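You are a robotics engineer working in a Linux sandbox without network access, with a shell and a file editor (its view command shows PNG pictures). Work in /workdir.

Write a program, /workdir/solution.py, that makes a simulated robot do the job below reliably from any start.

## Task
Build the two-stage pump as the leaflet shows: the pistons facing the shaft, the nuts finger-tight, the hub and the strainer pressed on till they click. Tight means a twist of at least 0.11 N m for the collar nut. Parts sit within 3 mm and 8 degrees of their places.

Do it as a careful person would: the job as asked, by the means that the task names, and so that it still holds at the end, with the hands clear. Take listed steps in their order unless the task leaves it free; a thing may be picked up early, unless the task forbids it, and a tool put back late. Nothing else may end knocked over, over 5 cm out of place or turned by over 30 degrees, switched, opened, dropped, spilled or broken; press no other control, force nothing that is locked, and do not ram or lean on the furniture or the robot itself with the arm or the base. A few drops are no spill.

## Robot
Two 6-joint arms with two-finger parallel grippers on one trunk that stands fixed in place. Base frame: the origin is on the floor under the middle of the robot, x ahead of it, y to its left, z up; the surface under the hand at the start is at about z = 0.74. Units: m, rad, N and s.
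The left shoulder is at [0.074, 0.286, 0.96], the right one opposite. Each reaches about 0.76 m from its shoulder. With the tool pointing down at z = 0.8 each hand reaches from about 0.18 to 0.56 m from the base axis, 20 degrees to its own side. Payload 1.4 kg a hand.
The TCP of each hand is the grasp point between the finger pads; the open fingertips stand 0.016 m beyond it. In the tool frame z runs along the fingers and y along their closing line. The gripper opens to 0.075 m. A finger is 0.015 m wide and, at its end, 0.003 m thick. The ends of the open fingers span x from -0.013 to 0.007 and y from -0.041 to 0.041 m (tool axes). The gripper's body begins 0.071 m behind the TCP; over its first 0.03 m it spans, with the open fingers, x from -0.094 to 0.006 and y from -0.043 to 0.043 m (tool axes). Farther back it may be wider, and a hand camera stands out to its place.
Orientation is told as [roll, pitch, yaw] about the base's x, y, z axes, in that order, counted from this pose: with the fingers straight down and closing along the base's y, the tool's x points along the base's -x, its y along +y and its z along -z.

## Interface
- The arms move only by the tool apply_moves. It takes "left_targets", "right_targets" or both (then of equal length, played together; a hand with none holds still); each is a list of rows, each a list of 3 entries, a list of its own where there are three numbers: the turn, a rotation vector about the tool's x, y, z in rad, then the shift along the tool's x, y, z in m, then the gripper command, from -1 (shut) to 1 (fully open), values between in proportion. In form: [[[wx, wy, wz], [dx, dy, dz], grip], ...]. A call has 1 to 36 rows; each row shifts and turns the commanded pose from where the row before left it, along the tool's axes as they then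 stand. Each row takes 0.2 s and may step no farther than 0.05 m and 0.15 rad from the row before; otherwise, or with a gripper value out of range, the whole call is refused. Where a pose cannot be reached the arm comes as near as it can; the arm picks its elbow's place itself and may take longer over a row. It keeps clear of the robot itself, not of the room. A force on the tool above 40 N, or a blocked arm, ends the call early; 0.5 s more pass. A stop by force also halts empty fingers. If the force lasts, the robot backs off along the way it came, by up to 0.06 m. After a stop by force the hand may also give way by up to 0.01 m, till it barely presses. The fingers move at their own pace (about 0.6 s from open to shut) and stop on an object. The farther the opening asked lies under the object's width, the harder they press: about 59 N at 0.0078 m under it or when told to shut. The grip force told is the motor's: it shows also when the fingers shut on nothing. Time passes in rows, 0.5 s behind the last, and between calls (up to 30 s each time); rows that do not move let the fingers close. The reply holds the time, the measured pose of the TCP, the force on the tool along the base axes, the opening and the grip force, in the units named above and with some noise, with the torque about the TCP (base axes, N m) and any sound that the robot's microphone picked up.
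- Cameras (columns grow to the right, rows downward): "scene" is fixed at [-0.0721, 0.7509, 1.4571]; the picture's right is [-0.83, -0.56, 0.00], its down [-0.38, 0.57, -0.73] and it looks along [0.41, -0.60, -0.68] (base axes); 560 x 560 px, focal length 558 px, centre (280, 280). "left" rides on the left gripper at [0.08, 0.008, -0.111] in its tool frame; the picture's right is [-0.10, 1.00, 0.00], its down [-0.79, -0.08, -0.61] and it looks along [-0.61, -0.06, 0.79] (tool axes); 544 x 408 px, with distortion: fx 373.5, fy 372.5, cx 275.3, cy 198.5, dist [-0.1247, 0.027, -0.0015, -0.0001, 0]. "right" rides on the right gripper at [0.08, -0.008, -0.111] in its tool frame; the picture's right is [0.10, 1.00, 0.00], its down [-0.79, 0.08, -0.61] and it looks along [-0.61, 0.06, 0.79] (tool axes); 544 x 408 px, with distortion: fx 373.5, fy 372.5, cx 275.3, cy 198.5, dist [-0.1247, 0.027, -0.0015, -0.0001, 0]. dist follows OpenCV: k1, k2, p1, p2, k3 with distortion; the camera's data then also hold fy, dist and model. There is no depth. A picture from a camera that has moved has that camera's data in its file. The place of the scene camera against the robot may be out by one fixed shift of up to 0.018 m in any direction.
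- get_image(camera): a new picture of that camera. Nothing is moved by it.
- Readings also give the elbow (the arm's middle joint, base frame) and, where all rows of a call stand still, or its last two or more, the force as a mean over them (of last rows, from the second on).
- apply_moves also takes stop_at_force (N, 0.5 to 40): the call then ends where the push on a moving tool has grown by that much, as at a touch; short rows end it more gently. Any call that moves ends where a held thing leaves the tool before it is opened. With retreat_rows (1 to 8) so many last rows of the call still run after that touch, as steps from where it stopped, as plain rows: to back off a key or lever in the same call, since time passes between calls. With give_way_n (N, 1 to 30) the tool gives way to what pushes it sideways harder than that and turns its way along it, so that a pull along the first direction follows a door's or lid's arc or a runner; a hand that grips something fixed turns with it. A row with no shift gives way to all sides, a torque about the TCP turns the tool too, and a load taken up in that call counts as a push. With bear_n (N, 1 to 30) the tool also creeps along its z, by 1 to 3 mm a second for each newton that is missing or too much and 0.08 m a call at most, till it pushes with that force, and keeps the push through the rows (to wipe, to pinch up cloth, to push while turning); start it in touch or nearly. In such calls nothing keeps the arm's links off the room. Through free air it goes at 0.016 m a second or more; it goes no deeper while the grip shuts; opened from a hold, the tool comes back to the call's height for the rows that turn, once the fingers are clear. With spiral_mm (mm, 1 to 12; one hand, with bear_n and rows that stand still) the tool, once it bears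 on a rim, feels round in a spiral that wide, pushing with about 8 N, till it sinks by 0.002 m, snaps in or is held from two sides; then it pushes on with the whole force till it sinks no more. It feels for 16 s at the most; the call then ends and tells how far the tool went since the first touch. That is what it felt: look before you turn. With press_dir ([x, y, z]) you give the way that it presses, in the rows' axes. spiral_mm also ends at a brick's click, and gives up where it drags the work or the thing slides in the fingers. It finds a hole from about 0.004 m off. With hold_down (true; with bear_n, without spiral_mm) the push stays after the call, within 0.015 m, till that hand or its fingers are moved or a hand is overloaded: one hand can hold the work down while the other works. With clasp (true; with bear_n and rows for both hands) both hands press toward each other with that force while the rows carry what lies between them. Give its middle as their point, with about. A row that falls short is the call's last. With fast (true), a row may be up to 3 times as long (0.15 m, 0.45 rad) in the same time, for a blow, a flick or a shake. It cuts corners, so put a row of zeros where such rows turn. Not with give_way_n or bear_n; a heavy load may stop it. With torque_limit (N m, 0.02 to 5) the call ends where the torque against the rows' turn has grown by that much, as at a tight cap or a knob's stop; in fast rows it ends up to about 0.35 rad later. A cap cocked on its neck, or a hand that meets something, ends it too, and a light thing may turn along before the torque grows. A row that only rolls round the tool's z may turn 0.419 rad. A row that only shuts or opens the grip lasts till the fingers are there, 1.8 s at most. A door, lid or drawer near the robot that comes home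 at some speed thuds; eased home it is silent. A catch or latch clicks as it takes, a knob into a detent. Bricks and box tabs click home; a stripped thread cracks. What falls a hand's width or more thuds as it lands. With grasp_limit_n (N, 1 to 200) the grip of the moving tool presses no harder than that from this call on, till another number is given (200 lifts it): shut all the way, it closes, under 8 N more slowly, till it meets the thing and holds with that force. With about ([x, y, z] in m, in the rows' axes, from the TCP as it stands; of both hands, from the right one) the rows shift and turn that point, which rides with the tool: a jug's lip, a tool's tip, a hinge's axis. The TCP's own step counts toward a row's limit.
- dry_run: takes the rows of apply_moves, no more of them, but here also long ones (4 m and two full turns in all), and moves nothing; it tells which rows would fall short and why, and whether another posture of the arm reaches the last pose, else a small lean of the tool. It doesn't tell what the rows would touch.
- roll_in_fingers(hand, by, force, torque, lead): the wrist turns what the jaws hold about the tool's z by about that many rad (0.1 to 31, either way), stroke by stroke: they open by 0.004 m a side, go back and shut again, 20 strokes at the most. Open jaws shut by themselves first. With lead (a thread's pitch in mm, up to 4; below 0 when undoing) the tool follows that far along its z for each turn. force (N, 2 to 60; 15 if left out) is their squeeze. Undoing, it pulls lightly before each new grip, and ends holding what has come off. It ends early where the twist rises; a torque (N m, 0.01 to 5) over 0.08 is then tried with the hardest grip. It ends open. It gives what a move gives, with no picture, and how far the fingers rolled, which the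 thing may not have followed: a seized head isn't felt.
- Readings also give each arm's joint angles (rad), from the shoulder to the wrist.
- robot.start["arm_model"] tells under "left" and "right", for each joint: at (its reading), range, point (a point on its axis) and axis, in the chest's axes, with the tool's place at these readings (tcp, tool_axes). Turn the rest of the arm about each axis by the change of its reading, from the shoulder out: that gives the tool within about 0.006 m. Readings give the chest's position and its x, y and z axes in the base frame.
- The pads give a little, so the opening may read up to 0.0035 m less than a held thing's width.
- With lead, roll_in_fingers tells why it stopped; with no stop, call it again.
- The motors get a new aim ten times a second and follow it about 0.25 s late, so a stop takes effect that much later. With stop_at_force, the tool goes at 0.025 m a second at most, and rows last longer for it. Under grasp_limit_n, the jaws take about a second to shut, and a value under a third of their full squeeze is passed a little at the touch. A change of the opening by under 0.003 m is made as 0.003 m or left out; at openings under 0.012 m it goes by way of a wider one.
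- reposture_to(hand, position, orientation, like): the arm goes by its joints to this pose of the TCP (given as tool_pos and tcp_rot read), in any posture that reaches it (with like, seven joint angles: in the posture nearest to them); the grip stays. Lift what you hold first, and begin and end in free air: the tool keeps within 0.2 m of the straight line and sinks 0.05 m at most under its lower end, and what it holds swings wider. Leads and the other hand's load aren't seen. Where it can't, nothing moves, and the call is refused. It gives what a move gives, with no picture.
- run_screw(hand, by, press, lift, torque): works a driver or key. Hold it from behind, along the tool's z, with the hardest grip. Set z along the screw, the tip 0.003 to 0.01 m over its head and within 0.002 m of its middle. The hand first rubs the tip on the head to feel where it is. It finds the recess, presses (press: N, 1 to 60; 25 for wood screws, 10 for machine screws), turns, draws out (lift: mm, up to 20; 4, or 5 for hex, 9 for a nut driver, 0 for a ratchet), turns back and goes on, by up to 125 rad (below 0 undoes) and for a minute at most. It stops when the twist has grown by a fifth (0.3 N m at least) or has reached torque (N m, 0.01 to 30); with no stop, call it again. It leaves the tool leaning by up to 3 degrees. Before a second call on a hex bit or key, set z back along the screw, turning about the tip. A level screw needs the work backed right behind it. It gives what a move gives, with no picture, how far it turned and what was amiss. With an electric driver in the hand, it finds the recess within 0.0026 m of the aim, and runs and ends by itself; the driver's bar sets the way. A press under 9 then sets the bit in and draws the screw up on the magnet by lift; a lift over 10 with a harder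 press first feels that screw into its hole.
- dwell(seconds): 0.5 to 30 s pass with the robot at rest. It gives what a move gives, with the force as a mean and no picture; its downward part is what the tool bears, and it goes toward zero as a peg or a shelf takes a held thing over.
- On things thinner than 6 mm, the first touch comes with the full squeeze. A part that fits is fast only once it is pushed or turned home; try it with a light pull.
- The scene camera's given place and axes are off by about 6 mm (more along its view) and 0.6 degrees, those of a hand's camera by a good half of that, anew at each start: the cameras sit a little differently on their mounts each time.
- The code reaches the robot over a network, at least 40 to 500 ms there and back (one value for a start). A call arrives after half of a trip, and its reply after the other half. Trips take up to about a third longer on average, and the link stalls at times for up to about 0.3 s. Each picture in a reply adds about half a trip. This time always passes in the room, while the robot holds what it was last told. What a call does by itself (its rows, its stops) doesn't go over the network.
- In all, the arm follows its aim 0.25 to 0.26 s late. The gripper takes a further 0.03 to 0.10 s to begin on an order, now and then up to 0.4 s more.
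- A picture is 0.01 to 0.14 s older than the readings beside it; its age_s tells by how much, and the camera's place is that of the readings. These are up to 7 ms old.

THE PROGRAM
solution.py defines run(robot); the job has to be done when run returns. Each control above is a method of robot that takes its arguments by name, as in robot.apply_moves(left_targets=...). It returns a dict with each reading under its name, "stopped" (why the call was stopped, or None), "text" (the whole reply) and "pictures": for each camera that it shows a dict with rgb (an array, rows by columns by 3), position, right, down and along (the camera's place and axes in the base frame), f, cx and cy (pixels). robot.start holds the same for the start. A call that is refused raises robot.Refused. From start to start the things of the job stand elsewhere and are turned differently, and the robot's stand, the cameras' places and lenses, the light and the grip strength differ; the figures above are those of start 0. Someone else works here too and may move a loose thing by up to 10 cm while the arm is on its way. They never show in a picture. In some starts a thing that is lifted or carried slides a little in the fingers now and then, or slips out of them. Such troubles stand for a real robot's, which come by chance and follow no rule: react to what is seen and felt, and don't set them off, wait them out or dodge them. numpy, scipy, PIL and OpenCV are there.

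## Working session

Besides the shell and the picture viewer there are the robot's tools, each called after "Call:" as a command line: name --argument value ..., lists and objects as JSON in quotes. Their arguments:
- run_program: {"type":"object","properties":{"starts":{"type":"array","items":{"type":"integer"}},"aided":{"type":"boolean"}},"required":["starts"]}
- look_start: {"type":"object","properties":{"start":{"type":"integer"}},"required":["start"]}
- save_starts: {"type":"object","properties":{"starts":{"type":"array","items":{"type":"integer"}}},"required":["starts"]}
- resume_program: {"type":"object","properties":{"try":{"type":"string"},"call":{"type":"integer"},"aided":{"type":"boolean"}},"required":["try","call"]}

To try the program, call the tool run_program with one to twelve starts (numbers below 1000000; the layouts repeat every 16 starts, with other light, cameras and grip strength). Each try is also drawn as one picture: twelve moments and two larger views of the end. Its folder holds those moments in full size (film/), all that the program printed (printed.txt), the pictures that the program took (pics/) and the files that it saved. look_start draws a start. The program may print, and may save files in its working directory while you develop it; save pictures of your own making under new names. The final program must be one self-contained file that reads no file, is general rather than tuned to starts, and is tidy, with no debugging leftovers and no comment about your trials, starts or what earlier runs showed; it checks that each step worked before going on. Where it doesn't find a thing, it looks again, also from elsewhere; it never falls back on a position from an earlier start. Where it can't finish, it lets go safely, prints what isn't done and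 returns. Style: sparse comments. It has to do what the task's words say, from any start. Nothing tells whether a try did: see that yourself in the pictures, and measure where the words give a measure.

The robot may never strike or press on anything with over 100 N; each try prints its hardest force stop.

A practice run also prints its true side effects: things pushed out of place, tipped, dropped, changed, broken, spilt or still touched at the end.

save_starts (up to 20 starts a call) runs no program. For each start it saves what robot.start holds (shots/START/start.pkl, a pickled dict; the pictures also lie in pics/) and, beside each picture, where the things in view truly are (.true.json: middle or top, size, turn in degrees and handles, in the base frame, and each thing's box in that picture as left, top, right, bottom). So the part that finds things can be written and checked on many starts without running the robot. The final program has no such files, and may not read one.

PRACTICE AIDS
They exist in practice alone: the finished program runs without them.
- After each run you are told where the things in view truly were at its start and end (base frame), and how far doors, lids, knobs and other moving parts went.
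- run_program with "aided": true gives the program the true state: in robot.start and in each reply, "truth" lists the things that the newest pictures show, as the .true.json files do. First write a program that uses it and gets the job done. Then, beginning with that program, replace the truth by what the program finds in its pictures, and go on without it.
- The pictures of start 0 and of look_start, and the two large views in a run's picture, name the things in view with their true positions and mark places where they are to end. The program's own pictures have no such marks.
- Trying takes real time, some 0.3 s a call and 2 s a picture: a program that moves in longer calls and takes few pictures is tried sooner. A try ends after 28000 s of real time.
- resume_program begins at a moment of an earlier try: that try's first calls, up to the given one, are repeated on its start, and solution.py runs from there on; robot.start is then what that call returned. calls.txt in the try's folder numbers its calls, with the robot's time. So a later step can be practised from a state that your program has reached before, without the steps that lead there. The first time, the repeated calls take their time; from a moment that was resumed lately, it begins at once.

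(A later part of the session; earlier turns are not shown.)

```bash
cd /workdir; cat src/00_base.py src/25_parts.py src/50_scene.py
```

```text
"""Assembles the two-stage pump of the leaflet with two arms and their hand cameras."""
import contextlib
import copy
import functools
import math

import cv2
import numpy as np
from scipy.ndimage import binary_erosion, maximum_filter1d
from scipy.spatial import ConvexHull
from scipy.spatial.transform import Rotation

MM = 1e-3
DEG = math.pi / 180
X, Y, Z = np.eye(3)
TABLE = 0.74
LEVEL = 6 * DEG


class Trouble(Exception):
    """Something went wrong in a step that may be tried again."""


class Failure(Exception):
    """The job can't go on."""


# ---------------------------------------------------------------- rigid frames

def rot(vector):
    return cv2.Rodrigues(np.array(vector, float))[0]


def rotvec(matrix):
    return Rotation.from_matrix(matrix[:3, :3]).as_rotvec()


def frame(position=(0, 0, 0), rotation=None):
    result = np.eye(4)
    result[:3, 3] = position
    if rotation is not None:
        result[:3, :3] = rotation
    return result


def flat(x=0.0, y=0.0, z=0.0, yaw=0.0):
    return frame((x, y, z), rot(Z * yaw))


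def twist(vector):
    return frame(vector[:3], rot(vector[3:]))


def untwist(pose):
    return np.r_[pose[:3, 3], rotvec(pose)]


def inv(pose):
    return frame(-pose[:3, :3].T @ pose[:3, 3], pose[:3, :3].T)


def carry(pose, points):
    return np.asarray(points) @ pose[:3, :3].T + pose[:3, 3]


def shifted(pose, vector):
    return frame(pose[:3, 3] + vector, pose[:3, :3])


def turned(pose, vector, about=None):
    about = pose[:3, 3] if about is None else about
    return frame(about, rot(vector)) @ frame(-about) @ pose


def yaw_of(pose):
    return math.atan2(pose[1, 0], pose[0, 0])


def tilt_of(pose):
    return math.acos(np.clip(pose[2, 2], -1, 1))


def righted(pose, tilt=0.0):
    """The pose's rotation, turned the shortest way till its z axis has that tilt."""
    axis = np.cross(Z, pose[:3, 2]) if tilt_of(pose) < 2.8 else np.cross(pose[:3, 1], pose[:3, 2]) * [1, 1, 0]
    return rot(unit(axis) * (tilt - tilt_of(pose))) @ pose[:3, :3]


def wrap(angle, period=2 * math.pi):
    return (angle + period / 2) % period - period / 2


def norm(vector):
    return np.linalg.norm(vector, axis=-1)


def unit(vector):
    return vector / np.maximum(norm(vector)[..., None], 1e-12)


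def turns(step):
    return np.arange(0, 360, step) * DEG


def polar(radius, angle):
    return np.stack([radius * np.cos(angle), radius * np.sin(angle)], -1)


# ---------------------------------------------------------------- the parts and the hand (mm)

WARM, GREY = 8, 9
STUDS = [90 * DEG, 210 * DEG, 330 * DEG]
STUD_RING = 47


def rod(radius, z0, z1, chamfer, colour=None, **options):
    return [Prism(circle(radius), z0, z1 - chamfer, **options),
            Prism(circle(radius - chamfer), z1 - chamfer - 0.1, z1, colour, rims=(0, 1), sides=0)]


def gear():
    flank = [(10.5, 2.3), (15, 1.7), (17.6, 0.8)]
    tooth = [(radius, -width) for radius, width in flank] + flank[::-1]
    teeth = np.vstack([spun(tooth, k * math.pi / 5) for k in range(10)])
    return [Prism(circle(5.9), 0, 11, rims=(0.5, 0)), Prism(teeth, 9.7, 23.4, GREY, rims=(0.5, 1), sides=0.4)]


def ridge(angle, radii, levels):
    """A radial jaw or leg; each level is its height and its half widths at the two radii."""
    points = [(radius, side * width, z) for z, *widths in levels for radius, width in zip(radii, widths)
              for side in (1, -1)]
    return Wedge(np.array(points) @ rot(Z * angle).T)


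def housing():
    pieces = [Prism(box(-85, 85, -100, 100), 0, 10, GREY, rims=(0.4, 1)),
              Prism(box(-112, -80, -29.5, 29.5), 0, 10, GREY, rims=(0.4, 1)),
              Prism(around(circle(62), circle(19.2, (-87.6, 0))), 9, 45.8, GREY, rims=(0, 1)),
              hole(circle(7.2, (-88, 0)), 20, 45.8, rims=(0, 1))]
    for centre in ((0, 0), (0, -30)):
        pieces += [hole(circle(18.3, centre), 31.7, 45.8, rims=(0.5, 1)), hole(circle(6.4, centre), 15, 31.7, rims=(0, 1))]
    pieces += [Prism(circle(3.5, polar(STUD_RING, angle)), 30, 95.2) for angle in STUDS]
    for side in (1, -1):
        pieces += [Prism(circle(6.5, (74.1 * side, y)), 9, 12.6, rims=(0, 0.5), sides=0) for y in (89.1, -89.1)]
        pieces.append(Prism(box(-12.3, 12.3, *sorted([50 * side, 84 * side])), 9, 26.5, rims=(0, 1)))
    return pieces


def shaft():
    return gear() + [Prism(circle(11.3), 20, 41.6), Prism(circle(9.6, (1.5, 0)), 35, 55.3),
                     Prism(circle(7.45), 50, 87.6, GREY)] + rod(6, 80, 100, 1.5, GREY)


def port_plate():
    pieces = [Prism(circle(58), 0, 7, GREY, rims=(0.5, 1)), Prism(circle(18.4), 7, 17.6, WARM),
              hole(circle(11.8), 0, 17.6, rims=(0.5, 1)), hole(circle(6.45, (0, -30)), 0, 7, rims=(0.5, 1))]
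    for angle in STUDS:
        pieces += [hole(circle(4.45, polar(STUD_RING, angle)), 0, 7, rims=(0.5, 1)),
                   Prism(circle(1.7, polar(37, angle)), 7, 12.5, rims=(0.3, 0.3), sides=0.3)]
    return pieces


def plate_holes():
    return [Prism(circle(6.45, (0, -30)), 5, 7, rims=(0, 1), sides=0)] + [
        Prism(circle(4.45, polar(STUD_RING, angle)), 5, 7, rims=(0, 1), sides=0) for angle in STUDS]


def bearing(outer, seal, race, bore, height, colour):
    return [Prism(circle(outer), 0, height, GREY, rims=(0.5, 1)),
            Prism(circle(seal), height - 1, height, colour, rims=(0, 1), sides=0),
            Prism(circle(race), height - 1, height, rims=(0, 1), sides=0), hole(circle(bore), 0, height, rims=(0.3, 1))]


def piston():
    across = rot(Y * math.pi / 2)
    return [Prism(box(-15, 12, -12, 12), 0, 25.7, GREY),
            Prism(circle(6), -24.7, -14.5, pose=frame((0, 0, 17), across), rims=(1, 0.3)),
            Prism(hexagon(12), 11.5, 14.4, pose=frame((0, 0, 14.4), across), rims=(0.6, 1)),
            hole(circle(4.4), 0, 25.7), hole(circle(2.4, (-10, 0)), 0, 25.7)]


def carrier():
    ends = [polar(STUD_RING, angle) for angle in STUDS]
    return [Prism(around(*[circle(12.6, end) for end in ends]), 0, 7.4, WARM, rims=(0.7, 1)),
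            Prism(circle(21.4), 7.4, 19, WARM, rims=(0.5, 1)), hole(circle(17.85), 7.5, 19, rims=(0.4, 1)),
            hole(circle(10.5), 0, 7.5, rims=(1, 0.5))] + [hole(circle(4.45, end), 0, 7.4) for end in ends]


def nut():
    return [Prism(circle(9), 0, 1.6, WARM), Prism(hexagon(13.2, turn=30 * DEG), 1.6, 16, WARM, rims=(0.3, 1), sides=0.6),
            hole(circle(4.1), 0, 16)]


def hub():
    jaws = [ridge(k * 120 * DEG, (11, 19.7), [(12.5, 3.5, 6), (22.5, 3.5, 6), (25, 1.9, 3.4)]) for k in range(3)]
    return [Prism(circle(20), 0, 13, GREY, rims=(0.6, 1)), hole(circle(6.2), 0, 13)] + jaws


def spider():
    levels = [(0, 1, 2.1), (1.8, 1.9, 3.3), (9.2, 1.9, 3.3), (11, 1, 2.1)]
    return [Prism(circle(10.3), 0, 10.3, WARM, rims=(0.5, 1))] + [
        ridge((30 + k * 60) * DEG, (9.3, 20), levels) for k in range(6)]


def strainer():
    return [Prism(circle(7), 0, 15, GREY), Prism(circle(18), 13.2, 16.1), Prism(circle(17.1), 16, 50, GREY),
            Prism(circle(18), 49.3, 52, GREY)]


def gear_board():
    corners = [circle(8, (x, y)) for x in (-97, 97) for y in (-27, 27)]
    return [Prism(around(*corners), 0, 20, GREY, rims=(0.5, 1))] + [hole(circle(6.3, (x, 0)), 0, 20, rims=(0, 1))
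                                                                    for x in (-70, 0, 70)]


def finger(side):
    """A finger, with y counted from its inner face."""
    def level(z, front, back, inner, outer, outer_back):
        return [(front, side * inner, z), (front, side * outer, z), (back, side * inner, z), (back, side * outer_back, z)]

    knee = level(-11.9, 6.1, -29, 0.8, 7.65, 3.8)
    return [Wedge(level(14.5, 6.2, -5.6, 0, 2.9, 2.9) + knee), Wedge(knee + level(-50, 7.4, -62.9, 4.05, 22, 7))]
# ---------------------------------------------------------------- what stands on the table

class Grasp:
    """A tool pose in a part's frame, with the opening that holds the part and the one that passes it."""

    def __init__(self, pose, width, opening, price=0.0):
        self.pose, self.width, self.opening, self.price = pose, width, opening, price


class Grip:
    """Two faces of a part, `width` apart along y about `at`, that the fingertips may pass from `top` down to `low`.
    The part offers them again turned by each of `yaws`."""

    def __init__(self, width, low, top, yaws=range(0, 360, 10), at=(0, 0), slack=4.5):
        self.width, self.low, self.top, self.slack = np.array([width, low, top, slack]) * MM
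        self.yaws, self.at = np.array(yaws) * DEG, np.array(at) * MM

    def grasps(self, yaws, pitch, roll=0.0, flip=0.0, rise=0.0, price=0.0):
        """A positive pitch leans the hand toward its camera; a roll lifts one finger above the other."""
        cos, sin = math.cos(roll), math.sin(roll)
        depth = min(self.top - self.low - rise - self.slack * sin, (self.width * sin + 8 * MM) / cos if roll else 1)
        width, bite = self.width * cos + depth * sin, depth * cos - self.width * sin
        rotation = rot(X * roll) @ rot(Z * flip) @ rot(-Y * pitch) @ DOWN
        crossing = np.r_[np.clip(6 * math.sin(pitch), -4, 4) * MM, 0, TIP - max(abs(pitch) - 0.7, 0) * 8 * MM]
        drop = (6 * MM - abs(crossing[0])) * abs(math.sin(pitch))
        middle = np.r_[self.at + [0, (width * cos - self.width) / 2], self.top - depth + width * sin / 2 + drop]
        pose, price = frame(middle - rotation @ crossing, rotation), price + max(0.0, 6 - bite / MM) * 0.5
        return [Grasp(flat(yaw=yaw) @ pose, width, width + 2 * self.slack, price) for yaw in yaws if bite > 2.4 * MM]

    def side_grasps(self, down):
        """For a part on its side, in whose frame `down` points down; the fingers close about level."""
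        grasps = []
        for yaw in self.yaws[np.abs(polar(1.0, self.yaws + math.pi / 2) @ down[:2]) < 0.25]:
            line = rot(Z * yaw) @ Y
            along = unit(down - line * (down @ line))
            for closing in (line, -line)[:1 if len(self.yaws) > 30 else 2]:
                for pitch in np.arange(-50, 58, 6) * DEG:
                    rotation = rot(-closing * pitch) @ np.c_[np.cross(closing, along), closing, along]
                    for height in np.linspace(self.low + 2 * MM, self.top - 4 * MM, 3):
                        for bite, price in ((8 * MM, 1.0), (4.5 * MM, 1.7)):
                            place = rot(Z * yaw) @ np.r_[self.at, height] - rotation @ [5 * MM * math.sin(pitch), 0, TIP - bite]
                            grasps.append(Grasp(frame(place, rotation), self.width, self.width + 2 * self.slack,
                                                price + 6 * abs(down @ line)))
        return grasps


class Wall(Grip):
    """The grip with one finger in a ring's bore, which takes only so much of the finger's widening end."""

    def __init__(self, outer, bore, low, top):
        inner, self.bore = math.sqrt(bore ** 2 - 7 ** 2), bore * MM
        super().__init__(outer - inner, low, top, range(0, 360, 15), (0, -(outer + inner) / 2), 2.8)

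    def grasps(self, yaws, pitch, roll=0.0, flip=0.0, rise=0.0, price=0.0):
        side = round(math.cos(flip))
        for more in np.arange(12) * MM:
            for grasp in super().grasps([0], pitch, roll, flip, rise + more, price):
                end = carry(grasp.pose, FINGERS[side].points + Y * side * grasp.opening / 2 + Z * MM)
                end = end[end[:, 2] < self.top + MM, :2]
                centring = -X * (end[:, 0].max() + end[:, 0].min()) / 2
                if norm(end + centring[:2]).max() < self.bore - 1.2 * MM and np.ptp(end[:, 0]) < 1.65 * self.bore:
                    return [Grasp(flat(yaw=yaw) @ shifted(grasp.pose, centring), grasp.width, grasp.opening, grasp.price)
                            for yaw in yaws]
        return []

    def side_grasps(self, down):
        return []


class Kind:
    """A sort of part. It looks the same after a turn by `period` (0: round). It is fitted by its first grip.
    It may be found `lying` at a tilt, and after a fall at any tilt up to `tumble`, on the sides given by `spins`."""

    def __init__(self, name, pieces, count, period, grips, lying=0, tumble=180, spins=(0,), step=1.2):
        self.name, self.count, self.period, self.grips = name, count, period * DEG, grips
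        self.shape = Shape(pieces, step, step / 2.4)
        self.skin, self.cloud = self.shape.skin(0.75 * step), self.shape.skin(4)
        self.height, self.radius = self.shape.high[2], norm(self.shape.hull[:, :2]).max()
        self.crown = self.cloud[self.cloud[:, 2] > 0.4 * self.height]
        usual = [(0, 0)] + [(lying, spins[0])] * (lying > 0)
        others = [(tilt, spin) for tilt in range(18, tumble + 1, 18) for spin in spins[:1 if tilt == 180 else None]]
        self.usual = len(usual)
        self.rests = [self.rest(rot(Y * tilt * DEG) @ rot(Z * spin * DEG)) for tilt, spin in usual + others]

    def rest(self, rotation):
        """The pose on level ground with the middle over the origin."""
        pose = frame(rotation=rotation) @ frame(-self.shape.middle)
        return shifted(pose, -Z * carry(pose, self.shape.hull)[:, 2].min())


IDLER = Kind("idler gear", gear() + rod(6, 20, 41.5, 1.5, GREY), 1, 36,
             [Grip(12, 26, 40), Grip(34.5, 13, 23.4, range(0, 360, 12))], spins=[18])
SHAFT = Kind("drive shaft", shaft(), 1, 36, [Grip(15, 62, 87)], lying=98, tumble=126, spins=[18])
PLATE = Kind("port plate", port_plate(), 1, 360, [Grip(37, 9, 17.6), Wall(18.4, 11.8, 8, 17.6)], tumble=36)
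ECCENTRIC = Kind("eccentric bearing", bearing(20, 16.4, 12.6, 9.85, 13.8, WARM), 1, 0,
                 [Grip(40, 3, 13.8), Wall(20, 9.85, 1, 13.8)], tumble=90)
PISTON = Kind("piston element", piston(), 3, 360,
              [Grip(24, 11, 25.7, (0, 180), (-1, 0)), Grip(39.1, 10, 22, (90,), (0, 5.1))], spins=(90, 270, 0, 180))
CARRIER = Kind("bearing carrier", carrier(), 1, 120, [Grip(43, 10, 19), Wall(21.4, 17.85, 8.5, 19)],
               tumble=54, spins=(0, 30, 60, 90))
NUT = Kind("collar nut", nut(), 3, 60, [Grip(13, 7, 16, range(30, 360, 60)), Grip(14, 5, 16, range(0, 180, 15))])
BEARING = Kind("shaft bearing", bearing(17.5, 14.8, 10.5, 7.7, 10.8, GREY), 1, 0, [Grip(35, 4.4, 10.8)], tumble=90)
SPACER = Kind("bronze spacer", [Prism(circle(11.9), 0, 9.7, WARM, rims=(0.6, 1)), hole(circle(7.8), 0, 9.7, rims=(0.3, 1))],
              1, 0, [Grip(24, 2.5, 9.7)], tumble=90)
HUB = Kind("coupling hub", hub(), 1, 120, [Grip(40, 3.5, 13), Grip(8.7, 14, 24, (90, 210, 330), (0, -15.3), 3.5)],
           spins=(0, 30, 60, 90))
STRAINER = Kind("suction strainer", strainer(), 1, 0, [Grip(35, 30, 52)], lying=90)
SPIDER = Kind("drive spider", spider(), 1, 60,
              [Grip(40, 3.5, 10.3, range(0, 360, 60)), Grip(6.3, 0.5, 10.3, range(30, 360, 60), (18, 0), 3)],
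              tumble=90, spins=(0, 30))
BOARD = Kind("gear board", gear_board(), 1, 180, [], tumble=0, step=2.5)
KINDS = [BOARD, PLATE, CARRIER, SHAFT, STRAINER, IDLER, ECCENTRIC, HUB, SPIDER, BEARING, PISTON, SPACER, NUT]
HOUSING = Shape(housing(), 2.5, 1.0)
HOUSING_SKIN = HOUSING.skin(1.0)
PLATE_HOLES, PLATE_BOSS = Shape(plate_holes()), Shape([Prism(circle(18.4), 7, 17.6)])


class Part:
    def __init__(self, kind, pose):
        self.kind, self.pose, self.fitted = kind, pose, False
        self.belief, self.range, self.lift, self.spins = 5.0, 0.0, 0.0, 0.0

    @property
    def solid(self):
        return self.kind.shape, self.pose

    @property
    def middle(self):
        return carry(self.pose, self.kind.shape.middle)

    @property
    def upright(self):
        return tilt_of(self.pose) < LEVEL


class Relief:
    """The height of everything over the table. Where the hand is above it, it can also come and go straight up."""
    CELL, CORNER, SIZE = 1.5 * MM, np.array([-0.1, -0.8]), (740, 1070)

    def __init__(self, clouds=(), base=None):
        self.heights = np.full(self.SIZE, TABLE, np.float32) if base is None else base.heights.copy()
        for cloud in clouds:
            np.maximum.at(self.heights, self.cells(cloud), cloud[:, 2].astype(np.float32))
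        self._grown = {}

    def cells(self, points):
        cell = np.clip((points[..., :2] - self.CORNER) / self.CELL, 0, np.array(self.SIZE) - 1).astype(np.int32)
        return cell[..., 0], cell[..., 1]

    def grown(self, margin):
        if margin not in self._grown:
            size = 2 * round(margin * MM / self.CELL) + 1
            self._grown[margin] = cv2.dilate(self.heights, cv2.getStructuringElement(cv2.MORPH_ELLIPSE, (size, size)))
        return self._grown[margin]

    def rise(self, poses, cloud, margin):
        """How far each pose would have to rise for the cloud to clear all that is within `margin` mm sideways."""
        heights, result = self.grown(margin), [np.zeros(0)]
        for first in range(0, len(poses), 200):
            some = np.asarray(poses[first:first + 200], np.float32)
            points = cloud.astype(np.float32) @ some[:, :3, :3].transpose(0, 2, 1) + some[:, None, :3, 3]
            result.append((heights[self.cells(points)] - points[..., 2]).max(1))
        return np.concatenate(result)


def slab(x0, x1, y0, y1, height):
    grid = np.mgrid[x0:x1:MM, y0:y1:MM].reshape(2, -1).T
    return np.c_[grid, np.full(len(grid), height)]


class Scene:
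    """The pump and the parts. `guesses` holds all that was ever sighted, `parts` the likeliest set of them.
    Parts of the `astray` kinds may lie on anything and in any way."""

    def __init__(self):
        self.pump, self.guesses, self.parts, self.astray = None, [], [], set()
        self.ground = Relief([slab(-0.1, 0.155, -0.435, 0.435, 0.845)])
        self.floor = self.ground

    def on_pump(self, x=0.0, y=0.0, z=0.0, yaw=0.0):
        return self.pump @ flat(x * MM, y * MM, z * MM, yaw)

    def by_pump(self, part):
        return (np.abs(carry(inv(self.pump), part.middle)[:2]) < 0.125).all()

    @staticmethod
    def in_reach(spot):
        return 0.16 < spot[0] < 0.73 and abs(spot[1]) < 0.62

    def loose(self, kind=None):
        return [part for part in self.parts if not part.fitted and kind in (None, part.kind)]

    def fitted(self, kind=None):
        return [part for part in self.parts if part.fitted and kind in (None, part.kind)]

    def missing(self):
        return [kind for kind in KINDS if sum(part.kind is kind and part.belief > 0.8 for part in self.parts) < kind.count]

    def fixed(self):
        return [(HOUSING, self.pump)] + [part.solid for part in self.fitted()]

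    def solids(self, without=()):
        return [(HOUSING, self.pump)] + [part.solid for part in self.parts if part not in without]

    def sort_out(self):
        self.guesses, self.parts = [part for part in self.guesses if part.belief > 0], []
        for part in sorted(self.guesses, key=lambda part: -part.belief - 10 * part.fitted):
            inside = any(other.kind.shape.envelops(carry(inv(other.pose) @ part.pose, part.kind.cloud)).mean() > 0.25
                         for other in self.loose() if norm(other.middle - part.middle) < 0.12)
            if part.fitted or not inside and sum(other.kind is part.kind for other in self.parts) < part.kind.count:
                self.parts.append(part)
        self.floor = Relief(self.skins([part for part in self.loose() if part.kind is not BOARD]), self.ground)

    def lose(self, part):
        self.guesses = [other for other in self.guesses if other.kind is not part.kind or other in self.parts]
        part.belief, part.fitted = 0, False
        self.sort_out()

    def floor_for(self, kind):
        if kind in self.astray and kind is not BOARD:
            return Relief(self.skins(self.loose(kind)), self.ground)
        return self.ground if kind is BOARD else self.floor

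    def footings(self, kind, pose, eye, floor):
        """The poses along the line of sight at which the part would rest on the floor."""
        middle, level = carry(pose, kind.shape.middle), tilt_of(pose) < LEVEL
        foot = carry(pose, kind.shape.hull)[:, 2].min()
        slide = (eye - middle) / (eye - middle)[2]
        track = middle + slide * (TABLE - foot + np.arange(0, 0.1, 0.002))[:, None]
        reach = np.vstack([np.zeros(2), polar(kind.radius * 0.8, turns(90))])[:5 if kind in self.astray else 1]
        heights = np.unique(floor.heights[floor.cells(track[:, None, :2] + reach)].round(3))
        last = 0.0
        for height in heights if level else np.r_[TABLE, heights]:
            placed = shifted(pose, slide * (height - foot))
            cloud = carry(placed, kind.cloud)
            gap = cloud[:, 2] - floor.heights[floor.cells(cloud)]
            borne = abs(floor.heights[floor.cells(carry(placed, kind.shape.middle))] - height) < MM
            if kind in self.astray or not level:
                borne = (np.abs(gap) < 2 * MM).mean() > 0.1 if level else gap.min() < 6 * MM
            if borne and (gap < -4 * MM).mean() < 0.1 and height > last + (2 if level else 7) * MM:
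                last = height
                yield placed

    def skins(self, without):
        return [carry(self.pump, HOUSING_SKIN)] + [carry(part.pose, part.kind.skin) for part in self.parts
                                                   if part not in without]

    def relief(self, without=()):
        """All that is known, with a ramp behind it where the leaflet may lean."""
        relief = Relief(self.skins(without), self.ground)
        xs, ys = (Relief.CORNER[k] + Relief.CELL * np.arange(Relief.SIZE[k]) for k in (0, 1))
        foot = np.where(np.abs(ys - self.pump[1, 3]) < 0.4, max(0.6, self.pump[0, 3] + 0.16), 0.8)
        for part in self.loose():
            beside = np.abs(ys - part.middle[1]) < 0.12
            foot[beside] = np.maximum(foot[beside], part.middle[0] + part.kind.radius + 0.025)
        relief.heights = np.maximum(relief.heights, np.clip(TABLE + 1.7 * (xs[:, None] - foot), 0, 1.03), dtype=np.float32)
        return relief

    def free_spots(self, part):
        """Places well clear of everything else, within the patch of table on which things were found."""
        grid = np.mgrid[0.2:0.6:0.02, -0.5:0.5:0.02].reshape(2, -1).T
        grid = grid[(grid @ self.patch[:, :2].T + self.patch[:, 2] < -part.kind.radius / 2).all(1)]
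        relief = self.relief([part])
        room = cv2.distanceTransform((relief.heights < TABLE + MM).astype(np.uint8), cv2.DIST_L2, 5) * Relief.CELL
        room = room[relief.cells(grid)] - part.kind.radius
        return grid[room > 0.022], room[room > 0.022]
```

```bash
cd /workdir && cat src/60_plan.py src/40_arm.py
```

```text
# ---------------------------------------------------------------- choosing arm, grasp and pose

PITCHES = [0, 7, 14, 20, 25, 29, 33, 40]
BARE = Relief()


class Seat:
    """Where a part belongs. On its way down it has to find a hole or pin `mouth` mm above the goal. A light push
    may leave it `short` mm above the goal, and the fingers may be held up by `leeway` mm. The goals move with the
    `anchor`, if there is one."""

    def __init__(self, kind, goals, mouth, short=0, leeway=0, anchor=None):
        self.kind, self.goals, self.anchor = kind, np.array(goals), anchor
        self.mouth, self.short, self.leeway = mouth * MM, short * MM, leeway * MM

    def nearest(self, pose):
        return self.goals[norm(gaps(self.goals, pose[None])).argmin()]

    def follow(self, change):
        if self.kind is SHAFT:
            self.goals = self.goals @ flat(yaw=-yaw_of(change))
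        else:
            self.goals = change @ self.goals


class Plan:
    def __init__(self, cost, arm, part, grasp, goal):
        self.cost, self.arm, self.part, self.grasp, self.goal, self.final = cost, arm, part, grasp, goal, False


def cheapest(plans):
    return min((plan for plan in plans if plan and plan.cost < np.inf), key=lambda plan: plan.cost, default=None)


@functools.cache
def level_grasps(kind):
    grip, grasps = kind.grips[0], []
    for pitch in PITCHES + [-12, -24]:
        grasps += grip.grasps(grip.yaws, pitch * DEG)
        grasps += grip.grasps(grip.yaws, pitch * DEG, rise=5 * MM, price=0.4) * (kind is PISTON)
    return grasps


@functools.cache
def rough_grasps(kind):
    """Also shallow, steep and lopsided ones, which do for fetching a part from an awkward place."""
    grasps, first = list(level_grasps(kind)), kind.grips[0]
    for pitch in (46, 52, 60, -36):
        grasps += first.grasps(first.yaws, pitch * DEG)
    for grip in kind.grips:
        for flip in (0, math.pi)[:1 if len(grip.yaws) > 30 else 2]:
            for pitch in (0, 14, 26, 38, -14):
                for rise in (0, 11.5 * MM - grip.low)[:1 + (grip.low < 10 * MM)]:
                    grasps += grip.grasps(grip.yaws, pitch * DEG, 0, flip, rise, 1.0)
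        for flip in (0, math.pi):
            for pitch in (0, 14, 26, -14):
                for roll in (12, 20, 27, 33):
                    grasps += grip.grasps(grip.yaws, pitch * DEG, roll * DEG, flip, 0, 1.5 + (roll / 22) ** 2)
    return grasps


def grasps_of(part, rough=False):
    if part.upright:
        return rough_grasps(part.kind) if rough else level_grasps(part.kind)
    if tilt_of(part.pose) < 30 * DEG:
        return rough_grasps(part.kind)
    grasps = [grasp for grip in part.kind.grips for grasp in grip.side_grasps(-part.pose[2, :3])]
    own = Relief([carry(part.pose, part.kind.skin)])
    free = crowding(part.pose @ poses_of(grasps), [grasp.opening + MM for grasp in grasps], own) < np.inf
    return [grasp for grasp, able in zip(grasps, free) if able] + rough_grasps(part.kind) * (tilt_of(part.pose) < 1)


def poses_of(grasps):
    return np.array([grasp.pose for grasp in grasps]).reshape(-1, 4, 4)


def lean_cost(poses):
    pitch = np.arcsin(np.clip(-poses[:, 2, 0], -1, 1))
    return np.where(pitch < -0.02, 0.3 + np.abs(pitch / (36 * DEG)) ** 2, np.abs(pitch / (28 * DEG)) ** 2.3)


def strain(arm, poses, lift=0.0):
    """A cost for nearing the arm's limits at the poses and up to `lift` above them; infinite beyond them."""
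    joints, room = arm.chain.solve(poses)
    able = np.flatnonzero(room > 0)
    if len(able) and np.any(lift):
        raised = poses[able].copy()
        raised[:, 2, 3] += np.broadcast_to(lift, len(poses))[able]
        room[able] = np.minimum(room[able], arm.chain.solve(raised, joints[able])[1] + 0.03)
    awkward = 0.08 * joints[:, 5] ** 2 + 0.5 * (joints[:, 4] - 1.57) ** 2
    return np.where(room > 0, 4 * np.maximum(0.3 - room, 0) + awkward, np.inf)


def crowding(poses, openings, relief, leeway=0.0):
    """A cost for how near the hand comes to things at the poses; infinite where it would touch."""
    cost = np.where(relief.rise(poses, BODY_SKIN, 6) < leeway - 4 * MM, 0.0, np.inf)
    for side, skin in FINGER_SKINS.items():
        fingers = poses.copy()
        fingers[:, :3, 3] += poses[:, :3, 1] * side * np.reshape(openings, (-1, 1)) / 2
        for margin, price in ((1.5, np.inf), (3, 1.0), (6, 0.4), (10, 0.15)):
            able = np.flatnonzero(np.isfinite(cost))
            cost[able[relief.rise(fingers[able], skin, margin) > leeway]] += price
    return cost


def bare_costs(place, grasps):
    """The cost of each grasp for a part at that place on an empty table, whatever the arm."""
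    poses = place @ poses_of(grasps)
    return lean_cost(poses) + crowding(poses, [grasp.opening for grasp in grasps], BARE) + 99 * (poses[:, 2, 2] > -0.4)


def pose_costs(arm, kind, places, grasps, others, leeway=0.0):
    """For each place of a part (rows) and each grasp (columns), the cost of having the hand there."""
    poses = (places[:, None] @ poses_of(grasps)).reshape(-1, 4, 4)
    cost = np.full(len(poses), np.inf)
    away = poses[:, :2, 3] - arm.chain.shoulder[:2]
    spin = np.arctan2(-poses[:, 0, 1], poses[:, 1, 1]) - np.arctan2(away[:, 1], away[:, 0])
    able = np.flatnonzero((poses[:, 2, 2] < -0.4) & (np.cos(spin) > -0.6) & (norm(away - 0.25 * poses[:, :2, 2]) < 0.56))
    lift = np.repeat(others.rise(places, kind.cloud, MARGIN), len(grasps))[able]
    cost[able] = strain(arm, poses[able], np.maximum(lift, 0.02) + HEADROOM) + lean_cost(poses[able])
    able = np.flatnonzero(np.isfinite(cost))
    cost[able] += crowding(poses[able], np.tile([grasp.opening for grasp in grasps], len(places))[able], others, leeway)
    for failure in arm.failures:
        gap = gaps(poses[able], failure[None])
        cost[able] += 1.2 * (norm(gap[:, :2]) < 0.02) * (norm(gap[:, 3:]) < 0.4)
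    return cost.reshape(len(places), len(grasps))


class Planner:
    def __init__(self, arms, scene):
        self.arms, self.scene = arms, scene

    def picks(self, arm, part, others, rough=False):
        """The grasps by which the arm can take the part, the cheapest first, and their costs."""
        grasps = grasps_of(part, rough)
        cost = pose_costs(arm, part.kind, part.pose[None], grasps, others)[0] + [grasp.price for grasp in grasps]
        order = np.argsort(cost)[:np.isfinite(cost).sum()]
        return [grasps[k] for k in order], cost[order]

    def effort(self, part, others, rough=True):
        return min(min(self.picks(arm, part, others, rough)[1], default=np.inf) for arm in self.arms)

    def move(self, part, goals, extra=0.0, leeway=0.0, most=200, rough=False):
        """The cheapest way to take the part to one of the goals, each of which has its own extra cost."""
        others, plans = self.scene.relief([part]), []
        for arm in self.arms:
            grasps, picks = self.picks(arm, part, others, rough)
            if len(grasps) and len(goals):
                best = np.argsort(picks + bare_costs(goals[0], grasps))[:most]
                grasps, picks = [grasps[k] for k in best], picks[best]
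                cost = pose_costs(arm, part.kind, goals, grasps, others, leeway) + picks + np.reshape(extra, (-1, 1))
                goal, grasp = np.unravel_index(cost.argmin(), cost.shape)
                plans.append(Plan(cost.min(), arm, part, grasps[grasp], goals[goal]))
        return cheapest(plans)

    def place(self, arm, goals, extra=0.0, leeway=0.0):
        """The cheapest goal for what the arm holds, as it holds it."""
        part, grasp = arm.load, Grasp(inv(arm.hold), arm.width, arm.passing - MM)
        if len(goals) == 0:
            return None
        cost = pose_costs(arm, part.kind, goals, [grasp], self.scene.relief([part]), leeway)[:, 0] + extra
        return cheapest([Plan(cost.min(), arm, part, grasp, goals[cost.argmin()])])

    def stands(self, part, tilt=0.0):
        """Poses on free table at that tilt, with a cost for each."""
        spots, room = self.scene.free_spots(part)
        reach = norm(spots[:, None] - [arm.chain.shoulder[:2] for arm in self.arms])
        cost = 20 * np.maximum(0.06 - room, 0) + 5 * np.abs(reach - 0.36).min(1) + norm(spots - part.middle[:2]) / 2
        chosen = []
        for bias in (0, 8 * np.maximum(reach.max(1) - 0.42, 0), 4 * norm(spots - part.middle[:2])):
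            for _ in range(min(4, len(spots))):
                chosen.append(np.argmin(cost + bias + 9 * (norm(spots[:, None] - spots[chosen]) < 0.05).any(1)))
        yaws, rest = turns(30), part.kind.rest(righted(part.pose, tilt) if tilt else np.eye(3))
        poses = [flat(*spots[k], TABLE, yaw) @ rest for k in chosen for yaw in yaws]
        return np.array(poses).reshape(-1, 4, 4), np.repeat(cost[chosen], len(yaws))

    def stages(self, part, seat):
        """Upright poses on free table, with the cost of going on from each to the seat."""
        kind, others, grasps = part.kind, self.scene.relief([part]), level_grasps(part.kind)
        stands, cost = self.stands(part)
        rest = np.full(len(stands), np.inf)
        for arm in self.arms if len(stands) else ():
            seating = pose_costs(arm, kind, seat.goals, grasps, others, seat.leeway).min(0)
            best = np.argsort(seating)[:16]
            rest = np.minimum(rest, (pose_costs(arm, kind, stands, [grasps[k] for k in best], others) + seating[best]).min(1))
        best = np.argsort(cost + rest)[:min(70, np.isfinite(rest).sum())]
        return stands[best], (cost + rest)[best]

    def staging(self, part, seat):
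        return self.move(part, *self.stages(part, seat), most=40, rough=True)

    def tipping(self, part, _):
        """The cheapest way to turn a tumbled part so far that it will fall on toward upright."""
        tilt = tilt_of(part.pose) - 70 * DEG
        if tilt > (0.6 if part.kind in (SHAFT, STRAINER) else 0.1):
            return self.move(part, *self.stands(part, tilt), most=24)
        return None

    def relaying(self, part, _):
        """The cheapest way to lay a lying part where it is easier to stand up."""
        (stands, cost), others = self.stands(part, tilt_of(part.pose)), self.scene.relief([part])
        if tilt_of(part.pose) < 30 * DEG or len(stands) == 0:
            return None
        grasps = grasps_of(Part(part.kind, stands[0]))
        effort = bare_costs(stands[0], grasps) + bare_costs(flat(z=TABLE), grasps) + [grasp.price for grasp in grasps]
        righting = [grasps[k] for k in np.argsort(effort)[:24]]
        cost += np.min([pose_costs(arm, part.kind, stands, righting, others).min(1) for arm in self.arms], 0)
        return self.move(part, stands, cost, most=24)

    def clearing(self, part, _):
        """The cheapest way to set aside a neighbour that keeps the hand off the part."""
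        plans, now = [], self.effort(part, self.scene.relief([part]))
        for other in self.scene.loose():
            if now > 3 and other is not part and other.kind is not BOARD and norm(other.middle - part.middle) < 0.2:
                then = self.effort(part, self.scene.relief([part, other]))
                if then < now - 2:
                    stands, cost = self.stands(other, tilt_of(other.pose) * (not other.upright))
                    far = norm(stands[:, :2, 3] - part.middle[:2]) > 0.15
                    plans.append(self.move(other, stands[far], cost[far] + then, most=24, rough=True))
        return cheapest(plans)

    def shut_in(self):
        """The loose parts that would be hard to take once the pump has grown."""
        grid = slab(-0.06, 0.06, -0.06, 0.06, 0.103)
        built = [carry(self.scene.pump, grid[norm(grid[:, :2]) < 0.06]), carry(self.scene.on_pump(z=107), HUB.skin)]
        for part in self.scene.loose():
            now = self.scene.relief([part])
            later = Relief(built, now)
            if part.kind not in (BOARD, IDLER, SHAFT) and self.effort(part, later, False) > 3:
                if self.effort(part, later) > max(self.effort(part, now) + 1, 4):
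                    yield part

    def choose(self, seat, parts, direct=True):
        """The next move toward filling the seat with one of the parts."""
        best = cheapest(self.move(part, seat.goals, leeway=seat.leeway) for part in parts if direct and part.upright)
        if best:
            best.final = True
        for detour, price in ((self.staging, 2.0), (self.clearing, 6.0), (self.tipping, 8.0), (self.relaying, 16.0)):
            if not best or best.cost > price + 2:
                plan = cheapest(detour(part, seat) for part in parts)
                if plan:
                    plan.cost += price
                    best = cheapest([best, plan])
        if not best:
            raise Trouble(f"no way is found to take the {seat.kind.name}")
        return best
# ---------------------------------------------------------------- an arm with its gripper and camera

SPAN = 0.075
MARGIN, HEADROOM = 10, 8 * MM
TIP = 0.0155
STIFFNESS, RIGIDITY = 2000.0, 10000.0
MOUNTS = {"left": [0.0806, 0.0077, -0.1108, -0.4957, -0.5469, 1.6021],
          "right": [0.0806, -0.0077, -0.1108, -0.5330, -0.4832, 1.4163]}
FINGERS = {side: Shape(finger(side)) for side in (1, -1)}
FINGER_SKINS = {side: np.vstack([shape.skin(5), shape.points[shape.points[:, 2] > 0]]) + Z * MM
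                for side, shape in FINGERS.items()}
BODY_SKIN = Shape([Prism(box(-94, 7, -46, 46), -101, -69), Prism(box(-78, 7, -30, 30), -70, -55),
                   Prism(circle(33, (-43, 0)), -220, -100), Prism(box(58, 104, -26, 26), -140, -95),
                   Prism(box(-20, 70, -20, 20), -150, -112)], step=8, cell=2).skin(8)


def hand_cloud(opening):
    return np.vstack([BODY_SKIN] + [skin + Y * side * opening / 2 for side, skin in FINGER_SKINS.items()])


def grip_for(width):
    return min(2 * width / SPAN - 1, 1)


def between(start, goal, step=0.03, angle=0.12):
    """Poses along the straight way to the goal."""
    gap = gaps(goal[None], start[None])[0]
    count = int(max(norm(gap[:3]) / step, norm(gap[3:]) / angle)) + 1
    return [turned(shifted(start, gap[:3] * k / count), gap[3:] * k / count) for k in range(1, count + 1)]


class Arm:
    def __init__(self, robot, side):
        self.robot, self.side, self.chain = robot, side, Chain(robot.start, side)
        self.heard, self.failures = "", []
        self._take(robot.start)
        self.command, self.grip, self.offset = self.reading, 1.0, np.eye(4)
        self.told_mount = self.mount = twist(np.array(MOUNTS[side]))
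        self.load, self.hold, self.width, self.passing, self.squeeze = None, None, 0.0, 0.0, 200

    def _take(self, reply):
        side = self.side
        self.reply, self.reading = reply, read_pose(reply, side)
        self.joints = np.array(reply[side + "_joint angles"])[JOINTS]
        self.opening, self.force = reply[side + "_opening"], np.array(reply[side + "_wrist_force"])
        self.heard += str(reply.get("heard", ""))

    @property
    def pose(self):
        return self.offset @ self.chain.true(self.reading, self.joints)

    @property
    def aim(self):
        return self.offset @ self.chain.true(self.command, self.joints)

    def cloud(self):
        """Points on the hand and on what it holds, in the tool frame."""
        held = [carry(self.hold, self.load.kind.cloud)] if self.load else []
        return np.vstack([hand_cloud(self.opening)] + held)

    def move(self, aims, grips=None, joints=None, **options):
        """Plays a row for each aim (a true pose); tells whether all of them ran without a stop."""
        aims = inv(self.offset) @ np.array(aims)
        if joints is None:
            joints, room = self.chain.solve(aims, self.joints)
            if room.min() < -0.12:
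                joints, room = self.chain.solve(aims)
            if room.min() < -0.12:
                self.fall_short(aims[-1])
        commands = np.linalg.inv(self.chain.warp(joints)) @ aims @ inv(self.chain.tool)
        rows, last, pace = [], self.command, 3 if options.get("fast") else 1
        for command, grip in zip(commands, grips or [self.grip] * len(commands)):
            for pose in between(last, command, 0.048 * pace, 0.145 * pace):
                step = untwist(inv(last) @ pose)
                rows.append((pose, [step[3:].round(6).tolist(), step[:3].round(6).tolist(), float(grip)]))
                last = pose
        for first in range(0, len(rows), 36):
            poses, targets = zip(*rows[first:first + 36])
            self._take(self.robot.apply_moves(**{self.side + "_targets": list(targets)}, **options))
            self._follow([self.command, *poses], options)
            self.grip = targets[-1][2]
            dbg_lead(self)  #dbg
            if "out of reach" in self.reply["text"]:
                self.command = self.reading
                self.fall_short(aims[-1])
            if self.reply["stopped"]:
                return False
        return True

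    def fall_short(self, goal):
        self.failures.append(goal)
        raise Trouble(f"the {self.side} arm can't reach there")

    def _follow(self, path, options):
        """Reckons where a call has left the commanded pose."""
        self.command = path[-1]
        if self.reply["stopped"]:
            path = np.array([pose for start, end in zip(path, path[1:]) for pose in [start, *between(start, end, MM, 0.01)]])
            self.command = path[norm(gaps(path, self.reading[None]) * [1, 1, 1, 0.1, 0.1, 0.1]).argmin()]
        gap = self.reading[:3, 3] - self.command[:3, 3]
        if "press_dir" in options:
            way = self.command[:3, :3] @ options["press_dir"]
            lead = way * max(self.force[2] - 2, 0) / STIFFNESS
            self.command = shifted(self.command, lead + (gap if "spiral_mm" in options else way * (gap @ way)))
        elif self.reply["stopped"] and norm(gap) > 5 * MM:
            self.command = self.reading

    def shift(self, vector, step=0.02, **options):
        return self.move(between(self.aim, shifted(self.aim, vector), step), **options)

    def rise(self, height):
        """Goes straight up, as far as the arm reaches."""
        aims = np.array(between(self.aim, shifted(self.aim, Z * height), 0.01))
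        able = np.cumprod(self.chain.solve(inv(self.offset) @ aims, self.joints)[1] > -0.09).astype(bool)
        if able.any():
            self.move(aims[able][::-2][::-1])

    def gap(self, goal):
        return gaps(goal[None], self.pose[None])[0]

    def nudge(self, goal, gain=1.0, **options):
        """Moves the command by what the readings say is still missing to the goal."""
        gap = self.gap(goal) * gain
        if self.force[2] > 7 and "stop_at_force" not in options:
            gap[2] = max(gap[2], 0)
        return self.move(between(self.aim, turned(shifted(self.aim, gap[:3]), gap[3:]), 0.008, 0.08), **options)

    def settle(self, goal, within=0.6 * MM, tries=5):
        """Works against the joints' friction till the readings put the tool at the goal."""
        for attempt in range(tries):
            gap = self.gap(goal)
            if norm(gap[:3] * [1, 1, 0.4]) < within and norm(gap[3:]) < 15 * within:
                break
            self.nudge(goal, 0.9 if attempt < 2 else 0.6)

    def sink(self, goal, within=0.7 * MM):
        """Goes down to the goal, ready to stop at a touch; tells how far above it the tool has stayed."""
        stops = 0
        for attempt in range(5):
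            gap = self.gap(goal)
            if stops > 1 or norm(gap[:3] * [1, 1, 0.7]) < within:
                break
            stops += not self.nudge(goal, 1.0 if attempt < 2 else 0.7, stop_at_force=7)
        return -self.gap(goal)[2]

    def press(self, force, depth=0.0, **options):
        """Lets the tool creep straight down, for about that depth, till it bears with that force."""
        way = self.aim[:3, :3].T @ -Z
        return self.move([self.aim] * min(int(max(depth, 0) / 0.003) + 4, 36), bear_n=force, press_dir=way.round(5).tolist(), **options)

    def relax(self):
        self.move([shifted(self.pose, Z * max(self.force[2], 0) / RIGIDITY)])

    def open(self, width, **options):
        self.move([self.aim], [grip_for(width)], **options)

    def shut(self, force=200):
        self.open(0, **({} if force == self.squeeze else {"grasp_limit_n": force}))
        self.squeeze = force

    def take(self, part, hold, passing):
        self.load, self.hold, self.width, self.passing = part, hold, self.opening, min(passing, self.opening + 8 * MM)

    @property
    def holding(self):
        return self.opening > max(self.width - 6 * MM, self.width / 2)

    @property
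    def clicked(self):
        return "snap" in self.heard or "click" in self.heard

    def check_load(self):
        if not self.holding:
            raise Trouble(f"the {self.load.kind.name} has slipped out")

    def adjust(self, view, fit, keep=True):
        """Takes a fit of fixed things, made about the tool, as a correction of where the tool is."""
        seen = inv(fit.move) @ view.tool
        if keep:
            self.chain.learn(view.joints, view.reading, seen, fit.info)
        modelled = self.chain.true(view.reading, view.joints)
        gap = np.linalg.solve(fit.info + np.diag(sizes(1.2, 0.2) ** -2), fit.info @ gaps(seen[None], modelled[None])[0])
        self.offset = turned(shifted(modelled, gap[:3]), gap[3:]) @ inv(modelled)
        self.place(view)

    def look(self):
        view = View(self.robot.get_image(camera=self.side)["pictures"][self.side])
        view.arm, view.joints, view.opening = self, self.joints, self.opening
        view.reading = view.told @ inv(self.told_mount)
        self.place(view)
        return view

    def place(self, view):
        """Gives a view the camera pose that the present calibration implies, and masks the fingers in it."""
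        view.pose = self.mount
        mask = np.zeros(view.rgb.shape[:2], np.uint8)
        for side, shape in FINGERS.items():
            for wedge in shape.pieces:
                pixels = view.pixels(wedge.corners() * MM + Y * side * view.opening / 2)
                cv2.fillConvexPoly(mask, cv2.convexHull(np.round(pixels).astype(np.int32)), 1)
        view.blocked = cv2.dilate(mask, np.ones((5, 5), np.uint8)) > 0
        view.tool = self.offset @ self.chain.true(view.reading, view.joints)
        view.pose = view.tool @ self.mount

    def find_mount(self, views):
        """Finds how the camera really sits from the edges of the fingers."""
        sights = []
        for view in views:
            view.pose = self.told_mount
            view.blocked = np.zeros_like(view.blocked)
            sights += [(view, shape, frame(Y * side * view.opening / 2), ()) for side, shape in FINGERS.items()]
        starts = [np.r_[0, 0, depth, 0, 0, 0] for depth in (0, 0.006, -0.006)]
        fit = best_fit(sights, self.told_mount, sizes((2, 2, 5), 0.2), (22, 12, 8, 5, 3, 2), starts)
        self.mount = inv(fit.move) @ self.told_mount
        for view in views:
            self.place(view)
        return fit.quality

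    def route(self, goal, relief, cloud):
        """Poses and joint angles of a way to the goal: straight up, over everything, straight down.
        Also tells how many of them lead up."""
        chain, start = self.chain, self.chain.true(self.command, self.joints)
        (last,), (room,) = chain.solve(goal)
        (first,), (cramped,) = chain.solve(start, self.joints)
        ways = [(tuck, *berth) for berth in ((16, 0.022), (13, 0.015), (MARGIN, HEADROOM)) for tuck in (0, 0.3, 0.6, 1)]
        for tuck, margin, headroom in ways if room > -0.05 else ():
            shares = np.linspace(0, 1, int(np.abs(last - first).max() / 0.09 + 14 * tuck) + 3)[:, None]
            joints = first + (last - first) * shares
            joints[:, 1:5] += tuck * np.sin(math.pi * shares) * ([0.25, 1.45, 1.2, 1.57] - joints[:, 1:5])
            readings = chain.nominal(joints)[0]
            poses = chain.warp(joints) @ readings @ chain.tool
            poses[0], poses[-1] = start, goal
            beside, above, _ = trunk_gaps(readings)
            rise = np.maximum(relief.rise(poses, cloud, margin), np.where(beside < 0.012, -above, -1).max(1))
            heights = poses[:, 2, 3].copy()
            lowest = np.r_[heights[0], np.full(len(heights) - 2, heights[[0, -1]].min()), heights[-1]]
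            heights = np.maximum(maximum_filter1d(heights + rise + headroom, 3), lowest if self.load else heights)
            for k in range(len(heights)):
                heights = np.maximum(heights, heights[k] - 0.025 * np.abs(np.arange(len(heights)) - k))
            poses[:, 2, 3] = heights
            up, down = between(start, poses[0], 0.02), between(poses[-1], goal, 0.02)
            poses = np.array(up + list(poses) + [poses[-1]] + down)
            joints = np.vstack([[first] * len(up), joints, [last] * (len(down) + 1)])
            joints, room = chain.solve(poses, joints)
            if room.min() > max(min(cramped - 0.01, -0.07), -0.3):
                return poses, joints, len(up) + 1
        self.fall_short(goal)

    def travel(self, goal, relief, opening=None):
        """Goes to the goal; the fingers take a new opening once they are clear of everything."""
        self.offset, cloud, grip = np.eye(4), self.cloud(), self.grip
        if opening is not None:
            cloud, grip = np.vstack([cloud, hand_cloud(min(opening, SPAN))]), grip_for(opening)
        poses, joints, rising = self.route(goal, relief, cloud)
        grips = [self.grip] * rising + [grip] * (len(poses) - rising)
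        if self.move(poses, grips, joints) and norm(self.gap(goal)[:3]) > 0.012:
            self.move([self.aim] * 3)
        if self.reply["stopped"] or norm(self.gap(goal)[:3]) > 0.025:
            self.command = self.reading
            raise Trouble(f"the {self.side} arm didn't arrive")
        self.command = self.command @ twist(untwist(inv(self.command) @ self.reading) * 0.3)
```

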